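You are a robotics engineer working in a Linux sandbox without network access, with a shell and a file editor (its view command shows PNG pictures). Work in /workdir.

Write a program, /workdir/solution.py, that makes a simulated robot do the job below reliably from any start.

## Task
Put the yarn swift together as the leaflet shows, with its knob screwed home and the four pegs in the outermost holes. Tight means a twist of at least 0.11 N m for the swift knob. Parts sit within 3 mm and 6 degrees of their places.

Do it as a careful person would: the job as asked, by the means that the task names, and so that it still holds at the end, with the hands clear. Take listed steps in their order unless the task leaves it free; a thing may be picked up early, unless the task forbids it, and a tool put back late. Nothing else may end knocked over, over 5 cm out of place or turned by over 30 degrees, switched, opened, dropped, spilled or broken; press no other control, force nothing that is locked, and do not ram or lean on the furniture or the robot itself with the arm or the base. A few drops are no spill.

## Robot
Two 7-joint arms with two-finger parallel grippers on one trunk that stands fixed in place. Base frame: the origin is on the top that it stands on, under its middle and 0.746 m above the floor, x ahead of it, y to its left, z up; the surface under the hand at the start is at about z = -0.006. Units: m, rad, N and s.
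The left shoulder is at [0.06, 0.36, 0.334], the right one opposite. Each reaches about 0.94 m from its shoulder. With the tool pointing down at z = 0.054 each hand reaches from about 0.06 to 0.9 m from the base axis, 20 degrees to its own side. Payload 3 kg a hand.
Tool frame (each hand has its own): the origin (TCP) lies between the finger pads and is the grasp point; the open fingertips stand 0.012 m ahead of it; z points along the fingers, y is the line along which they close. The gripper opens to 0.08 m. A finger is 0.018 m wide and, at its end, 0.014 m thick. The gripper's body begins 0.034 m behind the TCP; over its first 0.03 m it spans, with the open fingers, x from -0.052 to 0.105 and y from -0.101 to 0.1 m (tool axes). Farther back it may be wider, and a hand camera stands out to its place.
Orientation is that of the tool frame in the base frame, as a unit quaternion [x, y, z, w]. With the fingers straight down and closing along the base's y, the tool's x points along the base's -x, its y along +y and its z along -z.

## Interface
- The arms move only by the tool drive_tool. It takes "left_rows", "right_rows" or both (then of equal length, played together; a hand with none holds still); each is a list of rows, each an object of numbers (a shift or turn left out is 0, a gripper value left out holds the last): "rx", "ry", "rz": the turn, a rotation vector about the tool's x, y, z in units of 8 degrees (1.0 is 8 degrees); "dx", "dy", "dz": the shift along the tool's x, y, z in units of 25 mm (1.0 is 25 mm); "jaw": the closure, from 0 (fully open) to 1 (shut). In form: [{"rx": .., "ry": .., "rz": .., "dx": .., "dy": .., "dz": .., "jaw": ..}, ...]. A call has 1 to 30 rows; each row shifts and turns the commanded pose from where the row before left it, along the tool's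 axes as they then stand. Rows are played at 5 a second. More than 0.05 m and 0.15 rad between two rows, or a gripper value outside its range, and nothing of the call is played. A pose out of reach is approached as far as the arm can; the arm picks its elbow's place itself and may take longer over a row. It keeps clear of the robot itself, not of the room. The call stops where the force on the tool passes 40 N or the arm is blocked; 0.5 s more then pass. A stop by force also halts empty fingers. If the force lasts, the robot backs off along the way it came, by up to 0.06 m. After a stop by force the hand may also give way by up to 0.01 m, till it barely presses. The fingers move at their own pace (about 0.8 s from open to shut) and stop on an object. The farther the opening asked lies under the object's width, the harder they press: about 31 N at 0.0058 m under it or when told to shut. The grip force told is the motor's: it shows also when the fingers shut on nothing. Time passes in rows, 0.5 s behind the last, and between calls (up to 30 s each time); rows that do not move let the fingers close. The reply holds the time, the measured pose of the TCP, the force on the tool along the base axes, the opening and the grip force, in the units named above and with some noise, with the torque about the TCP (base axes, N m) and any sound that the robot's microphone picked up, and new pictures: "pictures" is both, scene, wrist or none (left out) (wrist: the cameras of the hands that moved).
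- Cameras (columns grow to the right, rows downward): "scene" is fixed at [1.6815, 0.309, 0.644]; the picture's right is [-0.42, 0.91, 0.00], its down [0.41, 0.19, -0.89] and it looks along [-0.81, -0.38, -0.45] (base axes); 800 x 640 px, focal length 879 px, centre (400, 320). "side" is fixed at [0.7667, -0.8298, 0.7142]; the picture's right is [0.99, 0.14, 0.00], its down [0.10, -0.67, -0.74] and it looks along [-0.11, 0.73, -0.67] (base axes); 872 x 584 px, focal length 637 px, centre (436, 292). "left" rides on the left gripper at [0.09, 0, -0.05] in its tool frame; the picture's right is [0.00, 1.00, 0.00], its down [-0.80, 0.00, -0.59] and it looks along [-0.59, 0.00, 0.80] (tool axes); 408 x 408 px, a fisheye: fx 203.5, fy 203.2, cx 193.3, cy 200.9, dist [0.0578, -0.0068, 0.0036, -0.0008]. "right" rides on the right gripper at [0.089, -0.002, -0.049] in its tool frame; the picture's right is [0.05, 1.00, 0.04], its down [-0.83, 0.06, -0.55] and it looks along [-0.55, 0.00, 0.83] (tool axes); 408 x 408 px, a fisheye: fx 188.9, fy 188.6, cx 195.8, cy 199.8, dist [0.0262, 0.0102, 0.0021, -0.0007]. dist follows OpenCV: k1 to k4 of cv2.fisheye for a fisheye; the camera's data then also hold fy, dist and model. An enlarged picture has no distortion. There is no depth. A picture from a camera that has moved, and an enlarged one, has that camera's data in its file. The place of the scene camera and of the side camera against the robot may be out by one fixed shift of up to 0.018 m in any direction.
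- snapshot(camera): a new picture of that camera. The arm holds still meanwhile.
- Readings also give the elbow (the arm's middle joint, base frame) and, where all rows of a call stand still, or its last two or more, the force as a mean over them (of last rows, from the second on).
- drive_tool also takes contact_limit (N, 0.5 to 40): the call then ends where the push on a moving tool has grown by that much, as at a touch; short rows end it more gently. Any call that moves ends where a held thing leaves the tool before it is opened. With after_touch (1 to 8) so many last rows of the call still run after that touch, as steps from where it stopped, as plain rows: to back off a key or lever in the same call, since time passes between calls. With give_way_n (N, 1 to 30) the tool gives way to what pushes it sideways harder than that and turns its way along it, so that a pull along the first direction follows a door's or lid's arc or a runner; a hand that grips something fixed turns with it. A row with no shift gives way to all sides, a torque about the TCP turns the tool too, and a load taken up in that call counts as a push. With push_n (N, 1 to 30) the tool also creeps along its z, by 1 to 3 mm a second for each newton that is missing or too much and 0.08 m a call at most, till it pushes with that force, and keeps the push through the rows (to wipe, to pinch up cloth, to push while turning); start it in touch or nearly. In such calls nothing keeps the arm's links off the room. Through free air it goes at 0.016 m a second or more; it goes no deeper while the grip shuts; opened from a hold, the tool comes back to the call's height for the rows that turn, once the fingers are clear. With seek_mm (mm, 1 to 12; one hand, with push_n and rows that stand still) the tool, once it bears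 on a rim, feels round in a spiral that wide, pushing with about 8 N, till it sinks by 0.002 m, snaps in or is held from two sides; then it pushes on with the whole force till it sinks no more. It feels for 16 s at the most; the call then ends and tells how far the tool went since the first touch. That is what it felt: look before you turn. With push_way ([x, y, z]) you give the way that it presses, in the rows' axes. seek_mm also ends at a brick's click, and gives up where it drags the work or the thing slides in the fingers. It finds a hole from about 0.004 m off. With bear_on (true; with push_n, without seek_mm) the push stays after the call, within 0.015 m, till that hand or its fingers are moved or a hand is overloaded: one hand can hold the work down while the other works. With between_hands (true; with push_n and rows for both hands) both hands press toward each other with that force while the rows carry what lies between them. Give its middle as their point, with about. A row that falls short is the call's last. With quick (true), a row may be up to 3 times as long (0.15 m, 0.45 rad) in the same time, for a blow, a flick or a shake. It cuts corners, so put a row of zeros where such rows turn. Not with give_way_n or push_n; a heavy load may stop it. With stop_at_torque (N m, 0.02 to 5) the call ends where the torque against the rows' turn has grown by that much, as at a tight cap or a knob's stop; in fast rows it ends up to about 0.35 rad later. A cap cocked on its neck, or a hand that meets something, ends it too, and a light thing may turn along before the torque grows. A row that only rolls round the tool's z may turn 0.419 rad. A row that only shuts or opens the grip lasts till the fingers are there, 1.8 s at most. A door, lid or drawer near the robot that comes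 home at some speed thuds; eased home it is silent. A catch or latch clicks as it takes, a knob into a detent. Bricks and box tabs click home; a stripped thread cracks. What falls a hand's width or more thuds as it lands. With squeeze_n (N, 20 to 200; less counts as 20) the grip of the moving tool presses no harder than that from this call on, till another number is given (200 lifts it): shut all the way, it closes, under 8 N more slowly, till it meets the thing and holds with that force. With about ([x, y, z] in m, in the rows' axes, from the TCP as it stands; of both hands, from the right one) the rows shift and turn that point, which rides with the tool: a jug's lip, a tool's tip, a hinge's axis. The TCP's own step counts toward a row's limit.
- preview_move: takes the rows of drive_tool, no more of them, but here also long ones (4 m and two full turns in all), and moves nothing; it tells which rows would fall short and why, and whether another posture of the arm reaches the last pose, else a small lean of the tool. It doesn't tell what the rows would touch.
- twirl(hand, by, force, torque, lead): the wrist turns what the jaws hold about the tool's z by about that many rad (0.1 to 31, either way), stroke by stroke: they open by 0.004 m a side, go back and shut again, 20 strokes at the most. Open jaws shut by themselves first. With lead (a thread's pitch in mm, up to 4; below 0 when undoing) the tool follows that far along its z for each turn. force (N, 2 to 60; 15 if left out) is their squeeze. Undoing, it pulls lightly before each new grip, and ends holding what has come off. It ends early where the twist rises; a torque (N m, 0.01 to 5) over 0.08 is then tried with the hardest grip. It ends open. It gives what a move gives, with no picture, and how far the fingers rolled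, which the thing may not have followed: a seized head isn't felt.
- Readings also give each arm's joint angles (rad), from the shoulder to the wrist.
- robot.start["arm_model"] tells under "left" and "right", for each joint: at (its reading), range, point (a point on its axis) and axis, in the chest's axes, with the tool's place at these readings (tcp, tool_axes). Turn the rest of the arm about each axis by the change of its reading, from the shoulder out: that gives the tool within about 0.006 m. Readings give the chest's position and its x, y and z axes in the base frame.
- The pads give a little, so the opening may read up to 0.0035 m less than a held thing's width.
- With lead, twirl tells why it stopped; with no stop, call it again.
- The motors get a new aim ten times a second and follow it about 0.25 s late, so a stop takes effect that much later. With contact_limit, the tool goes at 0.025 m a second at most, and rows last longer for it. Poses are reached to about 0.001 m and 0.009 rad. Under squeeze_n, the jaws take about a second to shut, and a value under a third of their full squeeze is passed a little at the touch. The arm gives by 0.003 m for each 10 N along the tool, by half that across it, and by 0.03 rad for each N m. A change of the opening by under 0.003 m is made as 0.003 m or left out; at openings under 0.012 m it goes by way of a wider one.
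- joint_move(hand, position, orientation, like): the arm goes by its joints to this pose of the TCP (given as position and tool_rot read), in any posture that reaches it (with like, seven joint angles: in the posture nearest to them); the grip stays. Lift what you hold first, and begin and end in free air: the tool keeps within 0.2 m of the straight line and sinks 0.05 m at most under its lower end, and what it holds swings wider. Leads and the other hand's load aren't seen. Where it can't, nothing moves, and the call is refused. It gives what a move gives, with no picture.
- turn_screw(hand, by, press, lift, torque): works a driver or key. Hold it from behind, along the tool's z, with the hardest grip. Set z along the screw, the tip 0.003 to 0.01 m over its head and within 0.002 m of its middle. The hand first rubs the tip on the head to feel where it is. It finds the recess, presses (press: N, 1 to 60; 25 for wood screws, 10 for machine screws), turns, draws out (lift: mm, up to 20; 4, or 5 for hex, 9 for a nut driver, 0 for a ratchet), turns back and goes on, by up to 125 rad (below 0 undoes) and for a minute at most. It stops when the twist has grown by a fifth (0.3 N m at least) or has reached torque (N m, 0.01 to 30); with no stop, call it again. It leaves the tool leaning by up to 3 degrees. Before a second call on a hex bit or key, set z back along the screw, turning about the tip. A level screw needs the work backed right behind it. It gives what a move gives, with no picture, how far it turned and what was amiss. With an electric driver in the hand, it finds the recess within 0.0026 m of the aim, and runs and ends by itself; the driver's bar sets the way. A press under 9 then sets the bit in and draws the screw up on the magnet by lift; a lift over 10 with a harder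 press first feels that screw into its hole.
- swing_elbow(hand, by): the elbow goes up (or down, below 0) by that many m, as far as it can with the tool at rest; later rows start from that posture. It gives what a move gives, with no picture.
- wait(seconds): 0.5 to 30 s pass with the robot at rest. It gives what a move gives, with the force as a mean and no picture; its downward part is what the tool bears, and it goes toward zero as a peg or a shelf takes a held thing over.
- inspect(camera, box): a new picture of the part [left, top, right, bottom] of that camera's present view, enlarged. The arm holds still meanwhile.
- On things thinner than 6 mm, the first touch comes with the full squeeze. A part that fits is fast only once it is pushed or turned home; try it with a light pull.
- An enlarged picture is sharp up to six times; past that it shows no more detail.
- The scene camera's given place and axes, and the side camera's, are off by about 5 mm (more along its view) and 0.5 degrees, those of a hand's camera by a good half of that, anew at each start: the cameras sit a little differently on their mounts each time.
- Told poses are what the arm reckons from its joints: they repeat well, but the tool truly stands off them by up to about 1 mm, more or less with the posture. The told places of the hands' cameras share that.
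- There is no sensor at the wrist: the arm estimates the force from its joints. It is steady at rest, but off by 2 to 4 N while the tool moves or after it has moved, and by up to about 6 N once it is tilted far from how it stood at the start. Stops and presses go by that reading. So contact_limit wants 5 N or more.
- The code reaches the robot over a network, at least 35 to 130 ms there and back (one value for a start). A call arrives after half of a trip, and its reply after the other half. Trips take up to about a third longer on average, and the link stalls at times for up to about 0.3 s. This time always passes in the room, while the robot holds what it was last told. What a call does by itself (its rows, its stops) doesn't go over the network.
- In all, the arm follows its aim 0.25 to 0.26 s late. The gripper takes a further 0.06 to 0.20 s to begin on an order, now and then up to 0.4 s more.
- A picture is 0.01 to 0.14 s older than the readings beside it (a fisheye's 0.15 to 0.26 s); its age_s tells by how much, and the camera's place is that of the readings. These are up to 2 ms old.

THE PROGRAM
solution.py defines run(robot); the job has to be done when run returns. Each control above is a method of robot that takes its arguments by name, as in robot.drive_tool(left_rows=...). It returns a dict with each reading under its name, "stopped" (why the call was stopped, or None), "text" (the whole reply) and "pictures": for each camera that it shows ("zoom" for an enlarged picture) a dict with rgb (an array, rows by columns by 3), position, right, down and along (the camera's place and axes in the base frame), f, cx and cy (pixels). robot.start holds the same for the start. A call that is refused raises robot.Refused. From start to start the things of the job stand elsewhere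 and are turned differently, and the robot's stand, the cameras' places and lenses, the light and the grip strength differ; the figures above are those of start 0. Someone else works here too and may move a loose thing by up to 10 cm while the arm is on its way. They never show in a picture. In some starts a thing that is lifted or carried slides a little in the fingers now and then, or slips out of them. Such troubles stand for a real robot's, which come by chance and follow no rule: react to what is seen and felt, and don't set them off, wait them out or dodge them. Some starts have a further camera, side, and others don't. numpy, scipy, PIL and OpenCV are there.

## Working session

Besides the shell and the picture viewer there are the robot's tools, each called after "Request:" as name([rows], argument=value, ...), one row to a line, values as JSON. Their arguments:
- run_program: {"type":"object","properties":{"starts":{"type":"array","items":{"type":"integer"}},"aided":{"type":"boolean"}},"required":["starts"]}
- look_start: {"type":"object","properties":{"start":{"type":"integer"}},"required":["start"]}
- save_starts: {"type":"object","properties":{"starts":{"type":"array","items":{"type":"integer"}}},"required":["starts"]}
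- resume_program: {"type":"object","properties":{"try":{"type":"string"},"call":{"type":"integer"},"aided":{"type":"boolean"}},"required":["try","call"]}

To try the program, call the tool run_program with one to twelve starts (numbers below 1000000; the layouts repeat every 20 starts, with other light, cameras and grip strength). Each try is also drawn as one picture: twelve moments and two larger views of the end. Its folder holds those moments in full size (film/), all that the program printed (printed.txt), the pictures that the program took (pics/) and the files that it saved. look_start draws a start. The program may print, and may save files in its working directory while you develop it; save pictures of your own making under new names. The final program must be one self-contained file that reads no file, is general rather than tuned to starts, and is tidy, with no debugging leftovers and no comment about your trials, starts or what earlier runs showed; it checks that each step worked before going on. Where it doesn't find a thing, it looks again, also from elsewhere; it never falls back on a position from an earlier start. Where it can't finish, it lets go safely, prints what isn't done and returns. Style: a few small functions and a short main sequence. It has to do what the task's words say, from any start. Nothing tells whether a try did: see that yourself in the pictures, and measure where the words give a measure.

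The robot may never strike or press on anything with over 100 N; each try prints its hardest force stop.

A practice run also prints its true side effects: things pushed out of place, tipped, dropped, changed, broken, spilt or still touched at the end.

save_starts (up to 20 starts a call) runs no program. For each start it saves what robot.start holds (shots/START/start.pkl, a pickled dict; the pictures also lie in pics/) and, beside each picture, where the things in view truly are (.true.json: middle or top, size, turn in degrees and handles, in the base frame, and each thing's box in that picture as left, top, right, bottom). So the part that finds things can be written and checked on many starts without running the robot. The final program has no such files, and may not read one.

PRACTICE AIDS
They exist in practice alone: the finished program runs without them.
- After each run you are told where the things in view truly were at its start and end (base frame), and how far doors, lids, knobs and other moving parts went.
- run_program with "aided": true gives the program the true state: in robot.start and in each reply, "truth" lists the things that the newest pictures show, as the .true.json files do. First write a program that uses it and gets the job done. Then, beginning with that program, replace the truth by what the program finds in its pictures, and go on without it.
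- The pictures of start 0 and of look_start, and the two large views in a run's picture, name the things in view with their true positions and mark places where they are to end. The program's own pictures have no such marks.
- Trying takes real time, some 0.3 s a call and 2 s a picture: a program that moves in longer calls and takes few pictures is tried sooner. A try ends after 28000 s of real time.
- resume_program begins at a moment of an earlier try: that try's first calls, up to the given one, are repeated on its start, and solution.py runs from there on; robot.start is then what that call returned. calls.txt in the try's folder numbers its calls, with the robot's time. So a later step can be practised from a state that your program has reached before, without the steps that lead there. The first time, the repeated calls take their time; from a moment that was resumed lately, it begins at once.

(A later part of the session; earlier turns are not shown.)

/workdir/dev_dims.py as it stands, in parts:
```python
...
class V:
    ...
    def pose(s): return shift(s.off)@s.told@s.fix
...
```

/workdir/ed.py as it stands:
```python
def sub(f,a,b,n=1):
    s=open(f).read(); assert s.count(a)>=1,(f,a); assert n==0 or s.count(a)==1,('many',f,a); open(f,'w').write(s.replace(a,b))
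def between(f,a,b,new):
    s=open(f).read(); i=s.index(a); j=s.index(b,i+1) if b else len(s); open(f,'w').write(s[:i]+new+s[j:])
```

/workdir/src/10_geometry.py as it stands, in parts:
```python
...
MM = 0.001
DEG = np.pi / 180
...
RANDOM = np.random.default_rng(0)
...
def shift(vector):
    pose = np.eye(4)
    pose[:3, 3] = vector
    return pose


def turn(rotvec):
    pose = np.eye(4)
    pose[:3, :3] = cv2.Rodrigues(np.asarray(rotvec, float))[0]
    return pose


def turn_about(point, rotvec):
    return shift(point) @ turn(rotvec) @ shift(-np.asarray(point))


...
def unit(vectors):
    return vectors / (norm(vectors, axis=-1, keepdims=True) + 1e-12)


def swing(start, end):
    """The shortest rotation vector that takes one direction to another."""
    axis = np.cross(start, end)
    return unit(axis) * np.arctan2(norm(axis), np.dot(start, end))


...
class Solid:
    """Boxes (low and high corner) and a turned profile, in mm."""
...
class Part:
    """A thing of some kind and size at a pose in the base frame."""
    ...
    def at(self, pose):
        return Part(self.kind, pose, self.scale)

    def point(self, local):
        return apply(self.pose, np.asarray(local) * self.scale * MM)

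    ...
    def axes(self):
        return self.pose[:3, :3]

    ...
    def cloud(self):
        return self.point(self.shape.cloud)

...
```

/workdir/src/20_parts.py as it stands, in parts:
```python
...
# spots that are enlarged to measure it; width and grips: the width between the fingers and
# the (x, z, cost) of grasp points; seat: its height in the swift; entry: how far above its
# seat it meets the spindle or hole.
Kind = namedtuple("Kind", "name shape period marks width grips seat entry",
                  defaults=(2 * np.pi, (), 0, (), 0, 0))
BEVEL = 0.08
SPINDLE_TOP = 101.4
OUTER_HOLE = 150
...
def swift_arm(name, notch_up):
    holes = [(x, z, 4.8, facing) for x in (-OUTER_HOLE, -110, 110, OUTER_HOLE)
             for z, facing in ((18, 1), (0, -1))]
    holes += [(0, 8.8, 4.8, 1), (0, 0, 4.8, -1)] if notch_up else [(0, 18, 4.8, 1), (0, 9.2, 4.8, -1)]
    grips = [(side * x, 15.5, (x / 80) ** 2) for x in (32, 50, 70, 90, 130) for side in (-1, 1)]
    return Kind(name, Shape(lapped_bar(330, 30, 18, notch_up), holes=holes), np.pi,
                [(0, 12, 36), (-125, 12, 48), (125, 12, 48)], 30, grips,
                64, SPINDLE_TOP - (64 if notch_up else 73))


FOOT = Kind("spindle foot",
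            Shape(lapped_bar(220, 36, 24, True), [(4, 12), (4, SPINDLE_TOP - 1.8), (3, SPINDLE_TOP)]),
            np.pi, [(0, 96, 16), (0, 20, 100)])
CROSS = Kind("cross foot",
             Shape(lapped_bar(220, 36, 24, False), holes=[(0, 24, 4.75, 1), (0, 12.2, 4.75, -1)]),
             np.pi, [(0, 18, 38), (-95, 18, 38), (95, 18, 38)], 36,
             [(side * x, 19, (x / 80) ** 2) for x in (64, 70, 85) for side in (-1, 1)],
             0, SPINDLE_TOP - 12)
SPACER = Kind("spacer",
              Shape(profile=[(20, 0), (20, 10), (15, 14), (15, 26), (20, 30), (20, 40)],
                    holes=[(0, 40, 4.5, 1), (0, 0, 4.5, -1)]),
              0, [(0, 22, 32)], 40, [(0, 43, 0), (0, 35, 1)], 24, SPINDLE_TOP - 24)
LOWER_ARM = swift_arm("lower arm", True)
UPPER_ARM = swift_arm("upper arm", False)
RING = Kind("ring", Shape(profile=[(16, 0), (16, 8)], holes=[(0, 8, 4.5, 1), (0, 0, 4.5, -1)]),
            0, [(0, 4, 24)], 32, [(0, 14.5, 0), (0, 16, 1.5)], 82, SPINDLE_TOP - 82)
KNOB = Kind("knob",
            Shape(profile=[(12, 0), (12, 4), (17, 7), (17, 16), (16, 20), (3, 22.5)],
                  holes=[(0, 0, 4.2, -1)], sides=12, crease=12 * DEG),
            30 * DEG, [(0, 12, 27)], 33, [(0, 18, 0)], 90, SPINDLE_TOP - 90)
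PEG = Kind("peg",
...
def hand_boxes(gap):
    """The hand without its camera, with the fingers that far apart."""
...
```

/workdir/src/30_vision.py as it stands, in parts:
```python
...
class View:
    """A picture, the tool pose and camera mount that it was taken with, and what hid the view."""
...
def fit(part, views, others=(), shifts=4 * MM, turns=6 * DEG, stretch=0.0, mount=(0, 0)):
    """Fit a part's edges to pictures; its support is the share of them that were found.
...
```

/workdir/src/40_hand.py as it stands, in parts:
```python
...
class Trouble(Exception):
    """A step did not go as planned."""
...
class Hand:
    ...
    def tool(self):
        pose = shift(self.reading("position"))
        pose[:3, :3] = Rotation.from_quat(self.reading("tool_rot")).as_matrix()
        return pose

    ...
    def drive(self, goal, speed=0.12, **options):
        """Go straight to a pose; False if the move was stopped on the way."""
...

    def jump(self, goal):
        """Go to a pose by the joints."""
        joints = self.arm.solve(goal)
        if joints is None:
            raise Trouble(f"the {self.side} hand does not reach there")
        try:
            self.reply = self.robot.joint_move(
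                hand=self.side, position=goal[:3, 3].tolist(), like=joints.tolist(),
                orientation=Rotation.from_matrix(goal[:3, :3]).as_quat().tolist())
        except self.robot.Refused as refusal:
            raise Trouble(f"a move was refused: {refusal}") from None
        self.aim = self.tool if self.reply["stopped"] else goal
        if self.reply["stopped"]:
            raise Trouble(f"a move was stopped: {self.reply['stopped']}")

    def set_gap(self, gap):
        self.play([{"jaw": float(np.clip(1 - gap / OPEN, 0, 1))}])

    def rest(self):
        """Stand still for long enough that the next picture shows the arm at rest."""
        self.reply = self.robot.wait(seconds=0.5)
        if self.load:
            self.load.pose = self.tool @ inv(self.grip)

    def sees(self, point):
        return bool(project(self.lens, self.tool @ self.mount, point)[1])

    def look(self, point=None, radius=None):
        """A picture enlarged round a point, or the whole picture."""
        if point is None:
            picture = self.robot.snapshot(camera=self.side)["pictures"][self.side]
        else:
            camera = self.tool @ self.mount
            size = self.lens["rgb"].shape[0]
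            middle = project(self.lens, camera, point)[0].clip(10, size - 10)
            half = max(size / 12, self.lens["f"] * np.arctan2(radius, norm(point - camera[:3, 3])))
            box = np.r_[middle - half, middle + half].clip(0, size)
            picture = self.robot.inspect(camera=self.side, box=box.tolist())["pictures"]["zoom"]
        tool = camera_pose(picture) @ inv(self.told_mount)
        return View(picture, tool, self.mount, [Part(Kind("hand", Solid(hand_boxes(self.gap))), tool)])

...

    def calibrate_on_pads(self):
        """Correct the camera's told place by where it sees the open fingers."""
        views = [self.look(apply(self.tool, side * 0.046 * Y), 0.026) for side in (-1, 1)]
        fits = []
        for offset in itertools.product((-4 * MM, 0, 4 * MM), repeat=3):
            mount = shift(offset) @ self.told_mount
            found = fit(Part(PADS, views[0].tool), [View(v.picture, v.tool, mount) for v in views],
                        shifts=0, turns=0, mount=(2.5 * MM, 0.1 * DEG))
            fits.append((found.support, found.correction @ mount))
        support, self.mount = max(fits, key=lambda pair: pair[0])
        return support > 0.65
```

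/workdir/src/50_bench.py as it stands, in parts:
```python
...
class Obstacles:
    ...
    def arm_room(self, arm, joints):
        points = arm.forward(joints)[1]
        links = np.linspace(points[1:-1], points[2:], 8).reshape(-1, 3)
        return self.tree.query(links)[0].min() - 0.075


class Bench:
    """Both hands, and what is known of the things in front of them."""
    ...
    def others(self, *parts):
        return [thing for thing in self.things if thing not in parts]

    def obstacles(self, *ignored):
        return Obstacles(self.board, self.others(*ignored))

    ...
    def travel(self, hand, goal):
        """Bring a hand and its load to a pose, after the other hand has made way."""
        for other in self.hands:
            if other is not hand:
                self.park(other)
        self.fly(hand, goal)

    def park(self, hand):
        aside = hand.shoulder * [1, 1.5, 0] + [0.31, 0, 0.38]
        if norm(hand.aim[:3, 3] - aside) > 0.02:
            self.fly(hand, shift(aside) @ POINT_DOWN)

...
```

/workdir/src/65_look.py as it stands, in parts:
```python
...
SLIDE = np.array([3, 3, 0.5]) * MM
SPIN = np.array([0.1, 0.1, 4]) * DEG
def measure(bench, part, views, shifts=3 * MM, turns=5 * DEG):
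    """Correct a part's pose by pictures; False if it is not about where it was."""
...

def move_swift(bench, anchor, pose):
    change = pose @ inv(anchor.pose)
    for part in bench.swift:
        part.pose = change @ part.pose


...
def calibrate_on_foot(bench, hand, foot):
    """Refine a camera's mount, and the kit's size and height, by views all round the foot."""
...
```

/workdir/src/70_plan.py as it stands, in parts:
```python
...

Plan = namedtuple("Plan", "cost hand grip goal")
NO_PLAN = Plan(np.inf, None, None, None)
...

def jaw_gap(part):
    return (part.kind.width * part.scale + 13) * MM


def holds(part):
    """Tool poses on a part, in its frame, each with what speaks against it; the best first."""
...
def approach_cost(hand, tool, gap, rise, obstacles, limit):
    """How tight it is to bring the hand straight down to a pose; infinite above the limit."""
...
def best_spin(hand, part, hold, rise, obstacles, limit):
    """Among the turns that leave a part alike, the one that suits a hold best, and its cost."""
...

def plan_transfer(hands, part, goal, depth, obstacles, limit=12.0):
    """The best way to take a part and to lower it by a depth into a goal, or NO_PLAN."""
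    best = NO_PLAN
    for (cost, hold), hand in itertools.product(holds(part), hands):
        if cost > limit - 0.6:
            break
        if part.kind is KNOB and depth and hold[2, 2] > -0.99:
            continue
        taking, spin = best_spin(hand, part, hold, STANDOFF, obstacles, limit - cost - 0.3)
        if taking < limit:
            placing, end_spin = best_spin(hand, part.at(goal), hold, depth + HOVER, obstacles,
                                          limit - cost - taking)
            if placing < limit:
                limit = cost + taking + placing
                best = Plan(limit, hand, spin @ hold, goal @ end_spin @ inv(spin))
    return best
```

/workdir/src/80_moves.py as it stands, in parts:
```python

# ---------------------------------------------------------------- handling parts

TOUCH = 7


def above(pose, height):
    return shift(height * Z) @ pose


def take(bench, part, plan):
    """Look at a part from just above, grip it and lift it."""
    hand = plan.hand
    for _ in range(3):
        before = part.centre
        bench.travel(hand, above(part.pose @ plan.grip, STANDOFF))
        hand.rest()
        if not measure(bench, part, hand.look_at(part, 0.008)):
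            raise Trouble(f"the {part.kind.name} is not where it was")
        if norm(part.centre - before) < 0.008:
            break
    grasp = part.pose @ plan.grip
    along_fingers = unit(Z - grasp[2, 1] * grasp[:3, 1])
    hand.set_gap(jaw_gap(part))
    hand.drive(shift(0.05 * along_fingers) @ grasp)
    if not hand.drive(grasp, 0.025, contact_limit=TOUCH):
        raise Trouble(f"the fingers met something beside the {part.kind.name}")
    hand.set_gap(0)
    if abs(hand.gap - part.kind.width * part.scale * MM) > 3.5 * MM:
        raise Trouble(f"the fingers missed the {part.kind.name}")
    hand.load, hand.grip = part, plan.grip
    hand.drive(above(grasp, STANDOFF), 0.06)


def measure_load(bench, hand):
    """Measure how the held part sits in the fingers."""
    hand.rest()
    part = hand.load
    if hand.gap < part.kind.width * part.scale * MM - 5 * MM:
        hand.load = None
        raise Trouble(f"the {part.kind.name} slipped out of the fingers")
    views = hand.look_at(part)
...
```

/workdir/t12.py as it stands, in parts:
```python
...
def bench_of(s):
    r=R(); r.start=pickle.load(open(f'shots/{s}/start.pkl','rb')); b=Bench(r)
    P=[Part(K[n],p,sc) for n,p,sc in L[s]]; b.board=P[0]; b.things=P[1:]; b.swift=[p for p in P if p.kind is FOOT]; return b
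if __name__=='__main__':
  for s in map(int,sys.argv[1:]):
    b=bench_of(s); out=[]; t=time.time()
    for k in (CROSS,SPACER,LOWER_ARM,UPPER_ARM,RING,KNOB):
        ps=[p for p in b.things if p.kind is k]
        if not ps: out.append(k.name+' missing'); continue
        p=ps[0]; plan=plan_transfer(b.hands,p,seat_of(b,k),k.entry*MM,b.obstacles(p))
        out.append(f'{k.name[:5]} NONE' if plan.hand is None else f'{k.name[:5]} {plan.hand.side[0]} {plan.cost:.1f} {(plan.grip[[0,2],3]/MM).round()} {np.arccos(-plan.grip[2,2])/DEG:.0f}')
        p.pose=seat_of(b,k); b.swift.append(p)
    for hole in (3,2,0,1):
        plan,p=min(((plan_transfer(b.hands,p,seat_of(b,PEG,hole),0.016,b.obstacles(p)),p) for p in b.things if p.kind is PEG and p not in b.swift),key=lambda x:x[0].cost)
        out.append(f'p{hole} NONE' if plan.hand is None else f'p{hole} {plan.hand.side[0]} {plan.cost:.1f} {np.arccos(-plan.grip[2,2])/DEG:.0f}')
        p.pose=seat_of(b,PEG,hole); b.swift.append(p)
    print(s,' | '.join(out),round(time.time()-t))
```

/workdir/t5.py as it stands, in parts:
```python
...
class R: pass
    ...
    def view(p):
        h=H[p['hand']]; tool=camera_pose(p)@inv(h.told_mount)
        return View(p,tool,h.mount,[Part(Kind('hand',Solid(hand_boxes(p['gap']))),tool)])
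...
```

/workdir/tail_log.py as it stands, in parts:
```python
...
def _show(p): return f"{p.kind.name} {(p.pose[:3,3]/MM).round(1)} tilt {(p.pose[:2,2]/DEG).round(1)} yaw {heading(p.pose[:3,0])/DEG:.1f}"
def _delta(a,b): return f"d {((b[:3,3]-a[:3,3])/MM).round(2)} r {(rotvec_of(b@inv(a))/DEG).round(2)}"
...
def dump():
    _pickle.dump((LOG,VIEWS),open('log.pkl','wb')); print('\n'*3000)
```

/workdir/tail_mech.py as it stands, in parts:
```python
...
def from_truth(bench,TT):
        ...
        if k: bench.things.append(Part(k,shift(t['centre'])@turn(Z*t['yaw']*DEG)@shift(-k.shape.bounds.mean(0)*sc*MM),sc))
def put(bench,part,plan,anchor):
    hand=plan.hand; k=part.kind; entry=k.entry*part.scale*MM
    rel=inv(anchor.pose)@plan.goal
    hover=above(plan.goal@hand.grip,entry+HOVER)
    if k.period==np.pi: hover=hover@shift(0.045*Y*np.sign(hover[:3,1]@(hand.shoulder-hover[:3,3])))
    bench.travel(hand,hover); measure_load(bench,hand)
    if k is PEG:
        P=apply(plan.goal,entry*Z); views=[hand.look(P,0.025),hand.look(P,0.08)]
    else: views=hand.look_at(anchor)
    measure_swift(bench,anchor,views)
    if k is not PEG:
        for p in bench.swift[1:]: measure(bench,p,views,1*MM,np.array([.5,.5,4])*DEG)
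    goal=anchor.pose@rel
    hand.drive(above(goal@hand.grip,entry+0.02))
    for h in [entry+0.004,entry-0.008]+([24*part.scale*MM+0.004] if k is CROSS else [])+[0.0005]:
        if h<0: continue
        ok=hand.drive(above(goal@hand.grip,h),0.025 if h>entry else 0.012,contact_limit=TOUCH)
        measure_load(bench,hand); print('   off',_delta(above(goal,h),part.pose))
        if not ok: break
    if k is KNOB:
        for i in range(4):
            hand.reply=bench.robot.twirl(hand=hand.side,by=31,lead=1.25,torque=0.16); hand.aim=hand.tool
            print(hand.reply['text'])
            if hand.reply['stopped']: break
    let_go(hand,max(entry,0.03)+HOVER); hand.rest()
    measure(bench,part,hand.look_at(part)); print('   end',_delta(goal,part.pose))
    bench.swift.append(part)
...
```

```bash
cd /workdir && python - <<'EOF'
from ed import *
sub('src/50_bench.py','np.linspace(points[1:-1], points[2:], 8)','np.linspace(points[1:4], points[2:5], 8)')
between('src/40_hand.py','    def jump(self','        """Go to a pose by the joints','''    def centre_on(self, point):
        """Nudge the tool sideways until it stands over a point."""
        for _ in range(5):
            miss = (point - self.tool[:3, 3]) * [1, 1, 0]
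            if norm(miss) > 0.35 * MM:
                self.drive(shift(0.6 * miss) @ self.aim)

    def jump(self, goal):
''')
between('src/40_hand.py','        return View(picture, tool, self.mount, [Part','    def calibrate_on_pads','''        blockers = [Part(Kind("hand", Solid(hand_boxes(self.gap))), tool)]
        return View(picture, tool, self.mount, blockers)

    def look_at(self, part, margin=0.0):
        """Enlarged pictures of the nearest two of a part's marks that are in view."""
        marks = [(part.point([x, 0, z]), radius * MM + margin) for x, z, radius in part.kind.marks]
        marks.sort(key=lambda mark: (not self.sees(mark[0]), norm(mark[0] - self.tool[:3, 3])))
        return [self.look(*mark) for mark in marks[:2]]

''')
sub('src/20_parts.py','''seat: its height in the swift; entry: how far above its
# seat it meets the spindle or hole.''','''seat: its height in the swift; ledges: the heights above its
# seat at which it meets the spindle, a lap or a hole.''')
sub('src/20_parts.py','grips seat entry",\n                  defaults=(2 * np.pi, (), 0, (), 0, 0))','grips seat ledges",\n                  defaults=(2 * np.pi, (), 0, (), 0, ()))')
sub('src/20_parts.py','64, SPINDLE_TOP - (64 if notch_up else 73))','64, [SPINDLE_TOP - 64] if notch_up else [SPINDLE_TOP - 73, 9])')
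sub('src/20_parts.py','0, SPINDLE_TOP - 12)','0, [SPINDLE_TOP - 12, 12])')
sub('src/20_parts.py','24, SPINDLE_TOP - 24)','24, [SPINDLE_TOP - 24])')
sub('src/20_parts.py','82, SPINDLE_TOP - 82)','82, [SPINDLE_TOP - 82])')
sub('src/20_parts.py','90, SPINDLE_TOP - 90)','90, [SPINDLE_TOP - 90])')
sub('src/20_parts.py','66, 16)','66, [16])')
sub('src/50_bench.py','''    def obstacles(self, *ignored):''','''    def mounted(self, *kinds):
        return [part for part in self.swift if part.kind in kinds]

    def loose(self, *kinds):
        return [part for part in self.others(*self.swift) if part.kind in kinds]

    def obstacles(self, *ignored):''')
between('src/70_plan.py','Plan = namedtuple','def jaw_gap','''Plan = namedtuple("Plan", "cost hand grip")
NO_PLAN = Plan(np.inf, None, None)
Seat = namedtuple("Seat", "anchors place ledges")
STANDOFF = 0.07
HOVER = 0.035


def seat_of(bench, kind, hole=0):
    """Where a part belongs: the parts that it is placed by, its pose in the frame of the
    last of them, and the heights above that at which it may catch."""
    foot, size = bench.swift[0], bench.board.scale * MM
    ledges = [height * size for height in kind.ledges]
    across = turn((kind in (CROSS, UPPER_ARM)) * np.pi / 2 * Z)
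    arms = bench.mounted(LOWER_ARM, UPPER_ARM)
    if kind is PEG and len(arms) == 2:
        place = np.array([OUTER_HOLE * (-1) ** (hole // 2), 0, PEG.seat - LOWER_ARM.seat])
        return Seat([arms[hole % 2]], shift(place * size), ledges)
    if kind is UPPER_ARM and arms:
        return Seat([foot, arms[0]], across, ledges)
    return Seat([foot], shift(kind.seat * size * Z) @ across, ledges)


def pose_of(seat):
    return seat.anchors[-1].pose @ seat.place if seat.anchors else seat.place


def hover_height(seat):
    return max(seat.ledges, default=0) + HOVER


''')
between('src/70_plan.py','def plan_transfer',None,'''def plan_transfer(hands, part, seat, obstacles, limit=12.0):
    """The best way to take a part so that it can be lowered into a seat, or NO_PLAN."""
    best = NO_PLAN
    for (cost, hold), hand in itertools.product(holds(part), hands):
        if cost > limit - 0.6:
            break
        if part.kind is KNOB and seat.anchors and hold[2, 2] > -0.99:
            continue
        taking, spin = best_spin(hand, part, hold, STANDOFF, obstacles, limit - cost - 0.3)
        if taking < limit:
            placing = best_spin(hand, part.at(pose_of(seat)), hold, hover_height(seat), obstacles,
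                                limit - cost - taking)[0]
            if placing < limit:
                limit = cost + taking + placing
                best = Plan(limit, hand, spin @ hold)
    return best
''')
sub('src/65_look.py','''def move_swift''','''def lay_down(bench, part, views):
    """Take a loose part to lie flat if the pictures agree, and never below the floor."""
    floor = bench.obstacles().floor
    level = part.at(turn_about(part.centre, swing(part.axes[:, 2], Z)) @ part.pose)
    level.pose = shift((floor(level.cloud) - level.cloud[:, 2]).max() * Z) @ level.pose
    flat = fit(level, views, bench.others(part), SLIDE, SPIN)
    if flat.support > fit(part, views, bench.others(part), MM, DEG).support - 0.04:
        part.pose = flat.part.pose
    part.pose = shift((floor(part.cloud) - part.cloud[:, 2]).max(initial=0) * Z) @ part.pose


def move_swift''')
open('src/80_moves.py','w').write('''

# ---------------------------------------------------------------- handling parts

TOUCH = 7


def above(pose, height):
    return shift(height * Z) @ pose


def approach(bench, part, seat):
    """Bring a hand over a part and measure it there; the plan for taking it, or NO_PLAN."""
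    plan = plan_transfer(bench.hands, part, seat, bench.obstacles(part))
    for _ in range(3):
        if plan is NO_PLAN:
            break
        hand = plan.hand
        bench.travel(hand, above(part.pose @ plan.grip, STANDOFF))
        hand.rest()
        views = hand.look_at(part, 0.008)
        if not measure(bench, part, views):
            raise Trouble(f"the {part.kind.name} is not where it was")
        lay_down(bench, part, views)
        grasp, obstacles = part.pose @ plan.grip, bench.obstacles(part)
        if approach_cost(hand, grasp, jaw_gap(part), STANDOFF, obstacles, np.inf) == np.inf:
            plan = plan_transfer(bench.hands, part, seat, obstacles)
        elif norm(above(grasp, STANDOFF)[:3, 3] - hand.aim[:3, 3]) < 0.008:
            return plan
    return NO_PLAN


def take(part, plan):
    """Grip a part from where the hand stands over it, and lift it."""
    hand, grasp = plan.hand, part.pose @ plan.grip
    along_fingers = unit(Z - grasp[2, 1] * grasp[:3, 1])
    hand.set_gap(jaw_gap(part))
    hand.drive(shift(0.05 * along_fingers) @ grasp)
    hand.drive(grasp, 0.025, contact_limit=TOUCH)
    if norm(hand.tool[:3, 3] - grasp[:3, 3]) > 2.5 * MM:
        raise Trouble(f"the fingers met something beside the {part.kind.name}")
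    hand.set_gap(0)
    if abs(hand.gap - part.kind.width * part.scale * MM) > 3.5 * MM:
        raise Trouble(f"the fingers missed the {part.kind.name}")
    hand.load, hand.grip = part, plan.grip
    hand.drive(above(grasp, 0.11), 0.06)


def measure_load(bench, hand):
    """Measure how the held part sits in the fingers."""
    hand.rest()
    part = hand.load
    if hand.gap < part.kind.width * part.scale * MM - 5 * MM:
        hand.load = None
        raise Trouble(f"the {part.kind.name} slipped out of the fingers")
    views = hand.look_at(part)
    if not measure(bench, part, views):
        raise Trouble(f"the {part.kind.name} sits badly in the fingers")
    hand.grip = inv(part.pose) @ views[0].tool


def measure_seat(bench, hand, seat):
    return all([measure(bench, anchor, hand.look_at(anchor), SLIDE, SPIN) for anchor in seat.anchors])


def carry(bench, hand, seat):
    """Bring the load over a seat, where the camera sees both; the seat as turned for this grip."""
    part, height = hand.load, hover_height(seat)
    cost, spin = best_spin(hand, part.at(pose_of(seat)), hand.grip, height, bench.obstacles(part), 99)
    if cost == np.inf:
        raise Trouble(f"the {part.kind.name} cannot be put there as it is held")
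    hover = above(pose_of(seat) @ spin @ hand.grip, height)
    if part.kind.period == np.pi and seat.anchors:
        hover = hover @ shift(0.045 * np.sign(hover[:3, 1] @ (hand.shoulder - hover[:3, 3])) * Y)
    bench.travel(hand, hover)
    measure_load(bench, hand)
    if not measure_seat(bench, hand, seat):
        raise Trouble("the swift is not where it was")
    return seat._replace(place=seat.place @ spin)


def lower(bench, hand, seat):
    """Lower the load into its seat, slowly past each ledge and anew where it catches."""
    part, ledges, misses = hand.load, list(seat.ledges), 0
    hand.drive(above(pose_of(seat) @ hand.grip, hover_height(seat) - 0.015))
    while ledges:
        start = shift(RANDOM.normal(0, 0.12 * MM * misses, 3)) @ pose_of(seat) @ hand.grip
        hand.drive(above(start, ledges[0] + 3 * MM), 0.025, contact_limit=TOUCH)
        hand.centre_on(start[:3, 3])
        hand.drive(above(hand.aim, -8 * MM), 0.006, contact_limit=TOUCH)
        measure_load(bench, hand)
        if part.pose[2, 3] - pose_of(seat)[2, 3] < ledges[0] - 2.5 * MM or part.kind is KNOB:
            ledges.pop(0)
        elif (misses := misses + 1) > 8:
            raise Trouble(f"the {part.kind.name} keeps catching")
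        else:
            hand.drive(above(hand.aim, 3 * MM))
        if ledges:
            hand.rest()
            measure_seat(bench, hand, seat)
    hand.drive(above(hand.aim, pose_of(seat)[2, 3] - (hand.aim @ inv(hand.grip))[2, 3]), 0.02, contact_limit=TOUCH)


def let_go(hand, rise):
    hand.set_gap(hand.gap + 0.012)
    hand.load = None
    hand.drive(above(hand.aim, rise), 0.08)
''')
between('tail_mech.py','def put(',None,'''def put(bench,part,seat):
    k=part.kind; t=_time.time(); plan=approach(bench,part,seat); hand=plan.hand
    print('==',k.name,plan.cost,plan.hand.side,(plan.grip[:3,3]/MM).round())
    take(part,plan); seat=carry(bench,hand,seat); lower(bench,hand,seat)
    if k is KNOB:
        measure_load(bench,hand); print('   knob',_delta(pose_of(seat),part.pose))
        for i in range(4):
            hand.reply=bench.robot.twirl(hand=hand.side,by=20,lead=1.25,torque=0.16); hand.aim=hand.tool
            print(hand.reply['text'],[t for t in hand.reply.get('truth',[]) if 'knob' in t['name']])
            if hand.reply['stopped']: break
    hand.rest(); let_go(hand,max(hover_height(seat),0.06)); hand.rest()
    measure(bench,part,hand.look_at(part)); print('   end',_delta(pose_of(seat),part.pose))
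    bench.swift.append(part)
def run(robot):
  try:
    bench=Bench(robot); from_truth(bench,robot.start['truth'])
    foot=bench.loose(FOOT)[0]; bench.swift=[foot]
    for h in bench.hands:
        h.drive(shift((0.40-h.aim[2,3])*Z)@h.aim); h.rest(); h.calibrate_on_pads()
    for h in bench.hands[::-1]:
        calibrate_on_foot(bench,h,foot); print('cal',_last[0].support,_delta(np.eye(4),_last[0].correction),_show(foot),foot.scale)
    for k in (CROSS,SPACER,LOWER_ARM,UPPER_ARM,RING,KNOB):
        put(bench,bench.loose(k)[0],seat_of(bench,k))
    for seat in sorted((seat_of(bench,PEG,h) for h in range(4)),key=lambda s:pose_of(s)[1,3]):
        part=min(bench.loose(PEG),key=lambda p:plan_transfer(bench.hands,p,seat,bench.obstacles(p)).cost)
        put(bench,part,seat)
    for h in bench.hands: bench.park(h)
  except Exception: traceback.print_exc(file=__import__('sys').stdout)
  dump()
''')
between('t12.py',"if __name__",None,'''if __name__=='__main__':
  for s in map(int,sys.argv[1:]):
    b=bench_of(s); out=[]; t=time.time()
    b.board.pose[2,3]=b.swift[0].pose[2,3]
    for p in b.things[2:]: p.pose=shift((b.obstacles().floor(p.cloud)-p.cloud[:,2]).max(initial=0)*Z)@p.pose
    for k in (CROSS,SPACER,LOWER_ARM,UPPER_ARM,RING,KNOB):
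        ps=[p for p in b.things if p.kind is k]
        if not ps: out.append(k.name+' missing'); continue
        p=ps[0]; plan=plan_transfer(b.hands,p,seat_of(b,k),b.obstacles(p))
        out.append(f'{k.name[:2]} NONE' if plan.hand is None else f'{k.name[:2]} {plan.hand.side[0]} {plan.cost:.1f} {plan.grip[0,3]/MM:.0f} {np.arccos(-plan.grip[2,2])/DEG:.0f}')
        p.pose=pose_of(seat_of(b,k)); b.swift.append(p)
    for seat in sorted((seat_of(b,PEG,h) for h in range(4)),key=lambda s:pose_of(s)[1,3]):
        plan,p=min(((plan_transfer(b.hands,p,seat,b.obstacles(p)),p) for p in b.loose(PEG)),key=lambda x:x[0].cost)
        out.append(f'p NONE' if plan.hand is None else f'p {plan.hand.side[0]} {plan.cost:.1f} {np.arccos(-plan.grip[2,2])/DEG:.0f}')
        p.pose=pose_of(seat); b.swift.append(p)
    print(s,'|'.join(out),round(time.time()-t))
''')
EOF
python build.py tail_log.py tail_mech.py; (OMP_NUM_THREADS=1 python t12.py 0 1 2 3 4 5 6 7 8 9 > o1.txt 2>&1 & OMP_NUM_THREADS=1 python t12.py 10 11 12 13 14 15 16 17 18 19 > o2.txt 2>&1; wait; cat o1.txt o2.txt)
```

```text
1245 lines
0 cr l 2.3 83 0|sp r 2.5 0 15|lo r 1.9 -49 0|up r 3.3 49 15|ri r 3.6 0 0|kn NONE|p l 1.2 0|p r 1.2 0|p l 1.1 0|p l 0.9 0 6
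1 cr r 2.3 63 15|sp r 2.8 0 15|lo r 1.4 49 0|up NONE|ri r 2.8 0 0|kn NONE|p r 1.2 0|p r 1.7 15|p l 1.1 0|p l 0.9 0 7
2 cr l 2.0 -68 0|sp r 2.8 0 15|lo r 1.7 -49 0|up r 2.2 -49 15|ri r 4.0 0 30|kn NONE|p l 1.2 0|p r 1.1 0|p l 0.9 0|p l 0.8 0 6
3 cr l 2.3 -69 0|sp r 2.8 0 15|lo r 1.7 49 15|up l 1.5 49 0|ri r 4.6 0 15|kn NONE|p l 1.2 15|p r 1.2 0|p r 1.0 0|p r 0.9 0 7
4 cr l 2.3 67 0|sp r 2.4 0 15|lo r 1.6 -48 15|up r 2.9 -86 15|ri r 3.0 0 0|kn NONE|p l 1.1 0|p r 1.3 15|p l 1.2 15|p l 0.8 0 5
5 cr r 2.6 -64 0|sp r 2.8 0 30|lo r 1.6 50 0|up NONE|ri r 3.7 0 15|kn NONE|p l 1.1 0|p r 1.4 15|p l 1.1 0|p l 0.8 0 6
6 cr l 2.1 -68 0|sp r 2.8 0 15|lo r 1.5 49 0|up r 2.3 -49 15|ri r 3.8 0 30|kn NONE|p r 1.3 0|p r 1.2 15|p l 1.2 15|p l 1.0 0 7
7 cr r 3.7 -85 15|sp r 2.9 0 15|lo r 1.7 -50 0|up r 2.8 50 15|ri r 3.7 0 15|kn NONE|p l 1.1 0|p r 1.2 0|p l 1.1 15|p l 0.8 0 6
8 cr l 2.3 69 0|sp l 2.8 0 15|lo r 1.6 -49 0|up l 2.6 -49 15|ri l 2.8 0 0|kn l 1.6 0 0|p l 1.2 0|p r 1.2 15|p l 1.3 15|p l 0.9 0 8
9 cr l 2.4 -80 0|sp l 2.5 0 15|lo r 1.5 47 0|up NONE|ri r 4.8 0 15|kn NONE|p l 1.2 0|p r 1.2 0|p l 0.9 0|p l 0.8 0 7
10 cr l 2.2 -81 0|sp r 2.4 0 15|lo r 1.6 -47 0|up NONE|ri r 3.9 0 30|kn NONE|p l 1.2 0|p r 1.2 0|p l 0.9 0|p l 0.9 0 8
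11 cr l 4.2 -59 0|sp r 2.2 0 0|lo r 1.5 46 0|up NONE|ri l 6.5 0 0|kn NONE|p l 1.1 0|p r 1.3 15|p l 1.1 0|p l 0.9 0 6
12 cr l 2.8 -66 0|sp r 2.5 0 15|lo r 1.7 47 0|up r 2.2 -47 15|ri r 3.0 0 0|kn NONE|p l 1.2 0|p r 1.2 0|p l 1.1 0|p l 0.9 0 7
13 cr r 4.0 81 15|sp l 2.4 0 15|lo r 1.7 -48 0|up NONE|ri r 3.1 0 0|kn NONE|p l 1.2 0|p l 1.1 15|p l 1.2 15|p l 0.9 0 8
14 cr r 3.7 -79 15|sp l 2.2 0 0|lo r 1.7 -46 0|up NONE|ri r 4.9 0 15|kn NONE|p l 1.2 0|p r 1.0 0|p l 1.2 0|p l 0.8 0 8
15 cr l 2.3 68 0|sp r 2.6 0 15|lo r 1.6 -49 0|up NONE|ri l 2.8 0 0|kn NONE|p l 1.2 15|p r 1.3 0|p l 1.2 0|p l 0.8 0 6
16 cr l 2.3 67 0|sp r 2.5 0 15|lo r 1.7 -48 0|up r 3.4 67 0|ri r 3.9 0 30|kn r 1.9 0 0|p l 1.2 0|p r 1.1 0|p l 0.9 0|p l 0.9 0 7
17 cr NONE|sp r 2.2 0 15|lo l 2.3 84 0|up NONE|ri l 3.1 0 0|knob missing|p l 1.2 0|p r 1.0 0|p l 1.2 0|p l 0.9 0 6
18 cr l 2.3 -81 0|sp r 2.5 0 15|lo r 2.1 -66 0|up r 2.2 -47 15|ri r 4.7 0 15|kn r 3.9 0 0|p l 1.2 0|p r 0.9 0|p l 1.2 15|p l 1.0 0 6
19 cr l 2.2 -80 0|sp r 2.4 0 15|lo r 2.7 -66 15|up r 2.4 30 0|ri r 3.2 0 0|kn NONE|p l 1.2 15|p r 1.2 0|p l 1.2 0|p r 0.8 0 7
```

Request:
run_program(starts=[16], aided=true)

```text
start 16: the program ran to its end; ended at 505 s after 318 calls; force stops 0; side effects: swift peg0 is still touched; picture: runs/015_start16/film.png
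truly, at the start (base frame, m): cross foot middle [0.458, -0.211, 0.013], turned 97.0 degrees; turned spacer middle [0.42, -0.449, 0.021], turned -137.0 degrees; swift arm middle [0.66, -0.298, 0.01], turned -148.0 degrees; swift arm middle [0.845, -0.06, 0.01], turned 49.0 degrees; nylon ring middle [0.428, -0.366, 0.006], turned -58.0 degrees; skein peg middle [0.68, 0.06, 0.05], turned 140.0 degrees; skein peg middle [0.684, 0.104, 0.048], turned -96.0 degrees; skein peg middle [0.731, 0.129, 0.05], turned 50.0 degrees; skein peg middle [0.756, 0.164, 0.05], turned 54.0 degrees; swift knob middle [0.816, -0.16, 0.013], turned 131.0 degrees; spindle foot middle [0.629, -0.138, 0.05], turned 54.0 degrees; green project board middle [0.656, -0.158, 0.007], turned 54.0 degrees; yarn swift leaflet middle [0.306, 0.004, 0.127], turned 56.0 degrees
truly, at the end (base frame, m): cross foot middle [0.627, -0.141, 0.013], turned 100.0 degrees; turned spacer middle [0.627, -0.141, 0.044], turned -144.0 degrees; swift arm middle [0.627, -0.141, 0.071], turned -176.0 degrees; swift arm middle [0.627, -0.141, 0.071], turned 94.0 degrees; nylon ring middle [0.628, -0.141, 0.084], turned -55.0 degrees; skein peg middle [0.541, -0.254, 0.164], turned 69.0 degrees; skein peg middle [0.684, 0.104, 0.048], turned -96.0 degrees; skein peg middle [0.731, 0.129, 0.05], turned 50.0 degrees; skein peg middle [0.756, 0.164, 0.05], turned 54.0 degrees; swift knob middle [0.627, -0.141, 0.1], turned 27.0 degrees; spindle foot middle [0.627, -0.141, 0.05], turned 9.0 degrees; green project board middle [0.656, -0.158, 0.007], turned 54.0 degrees; yarn swift leaflet middle [0.306, 0.004, 0.127], turned 56.0 degrees; teal t-shirt middle [0.428, 0.48, 0.022], its own corners (two of the hem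, then the upper outer ends) [[0.469, 0.428, -0.004], [0.497, 0.515, -0.004], [0.488, 0.555, -0.005], [0.416, 0.387, -0.005]], the middle of its top edge [0.361, 0.555, -0.004], 20% lying open
```

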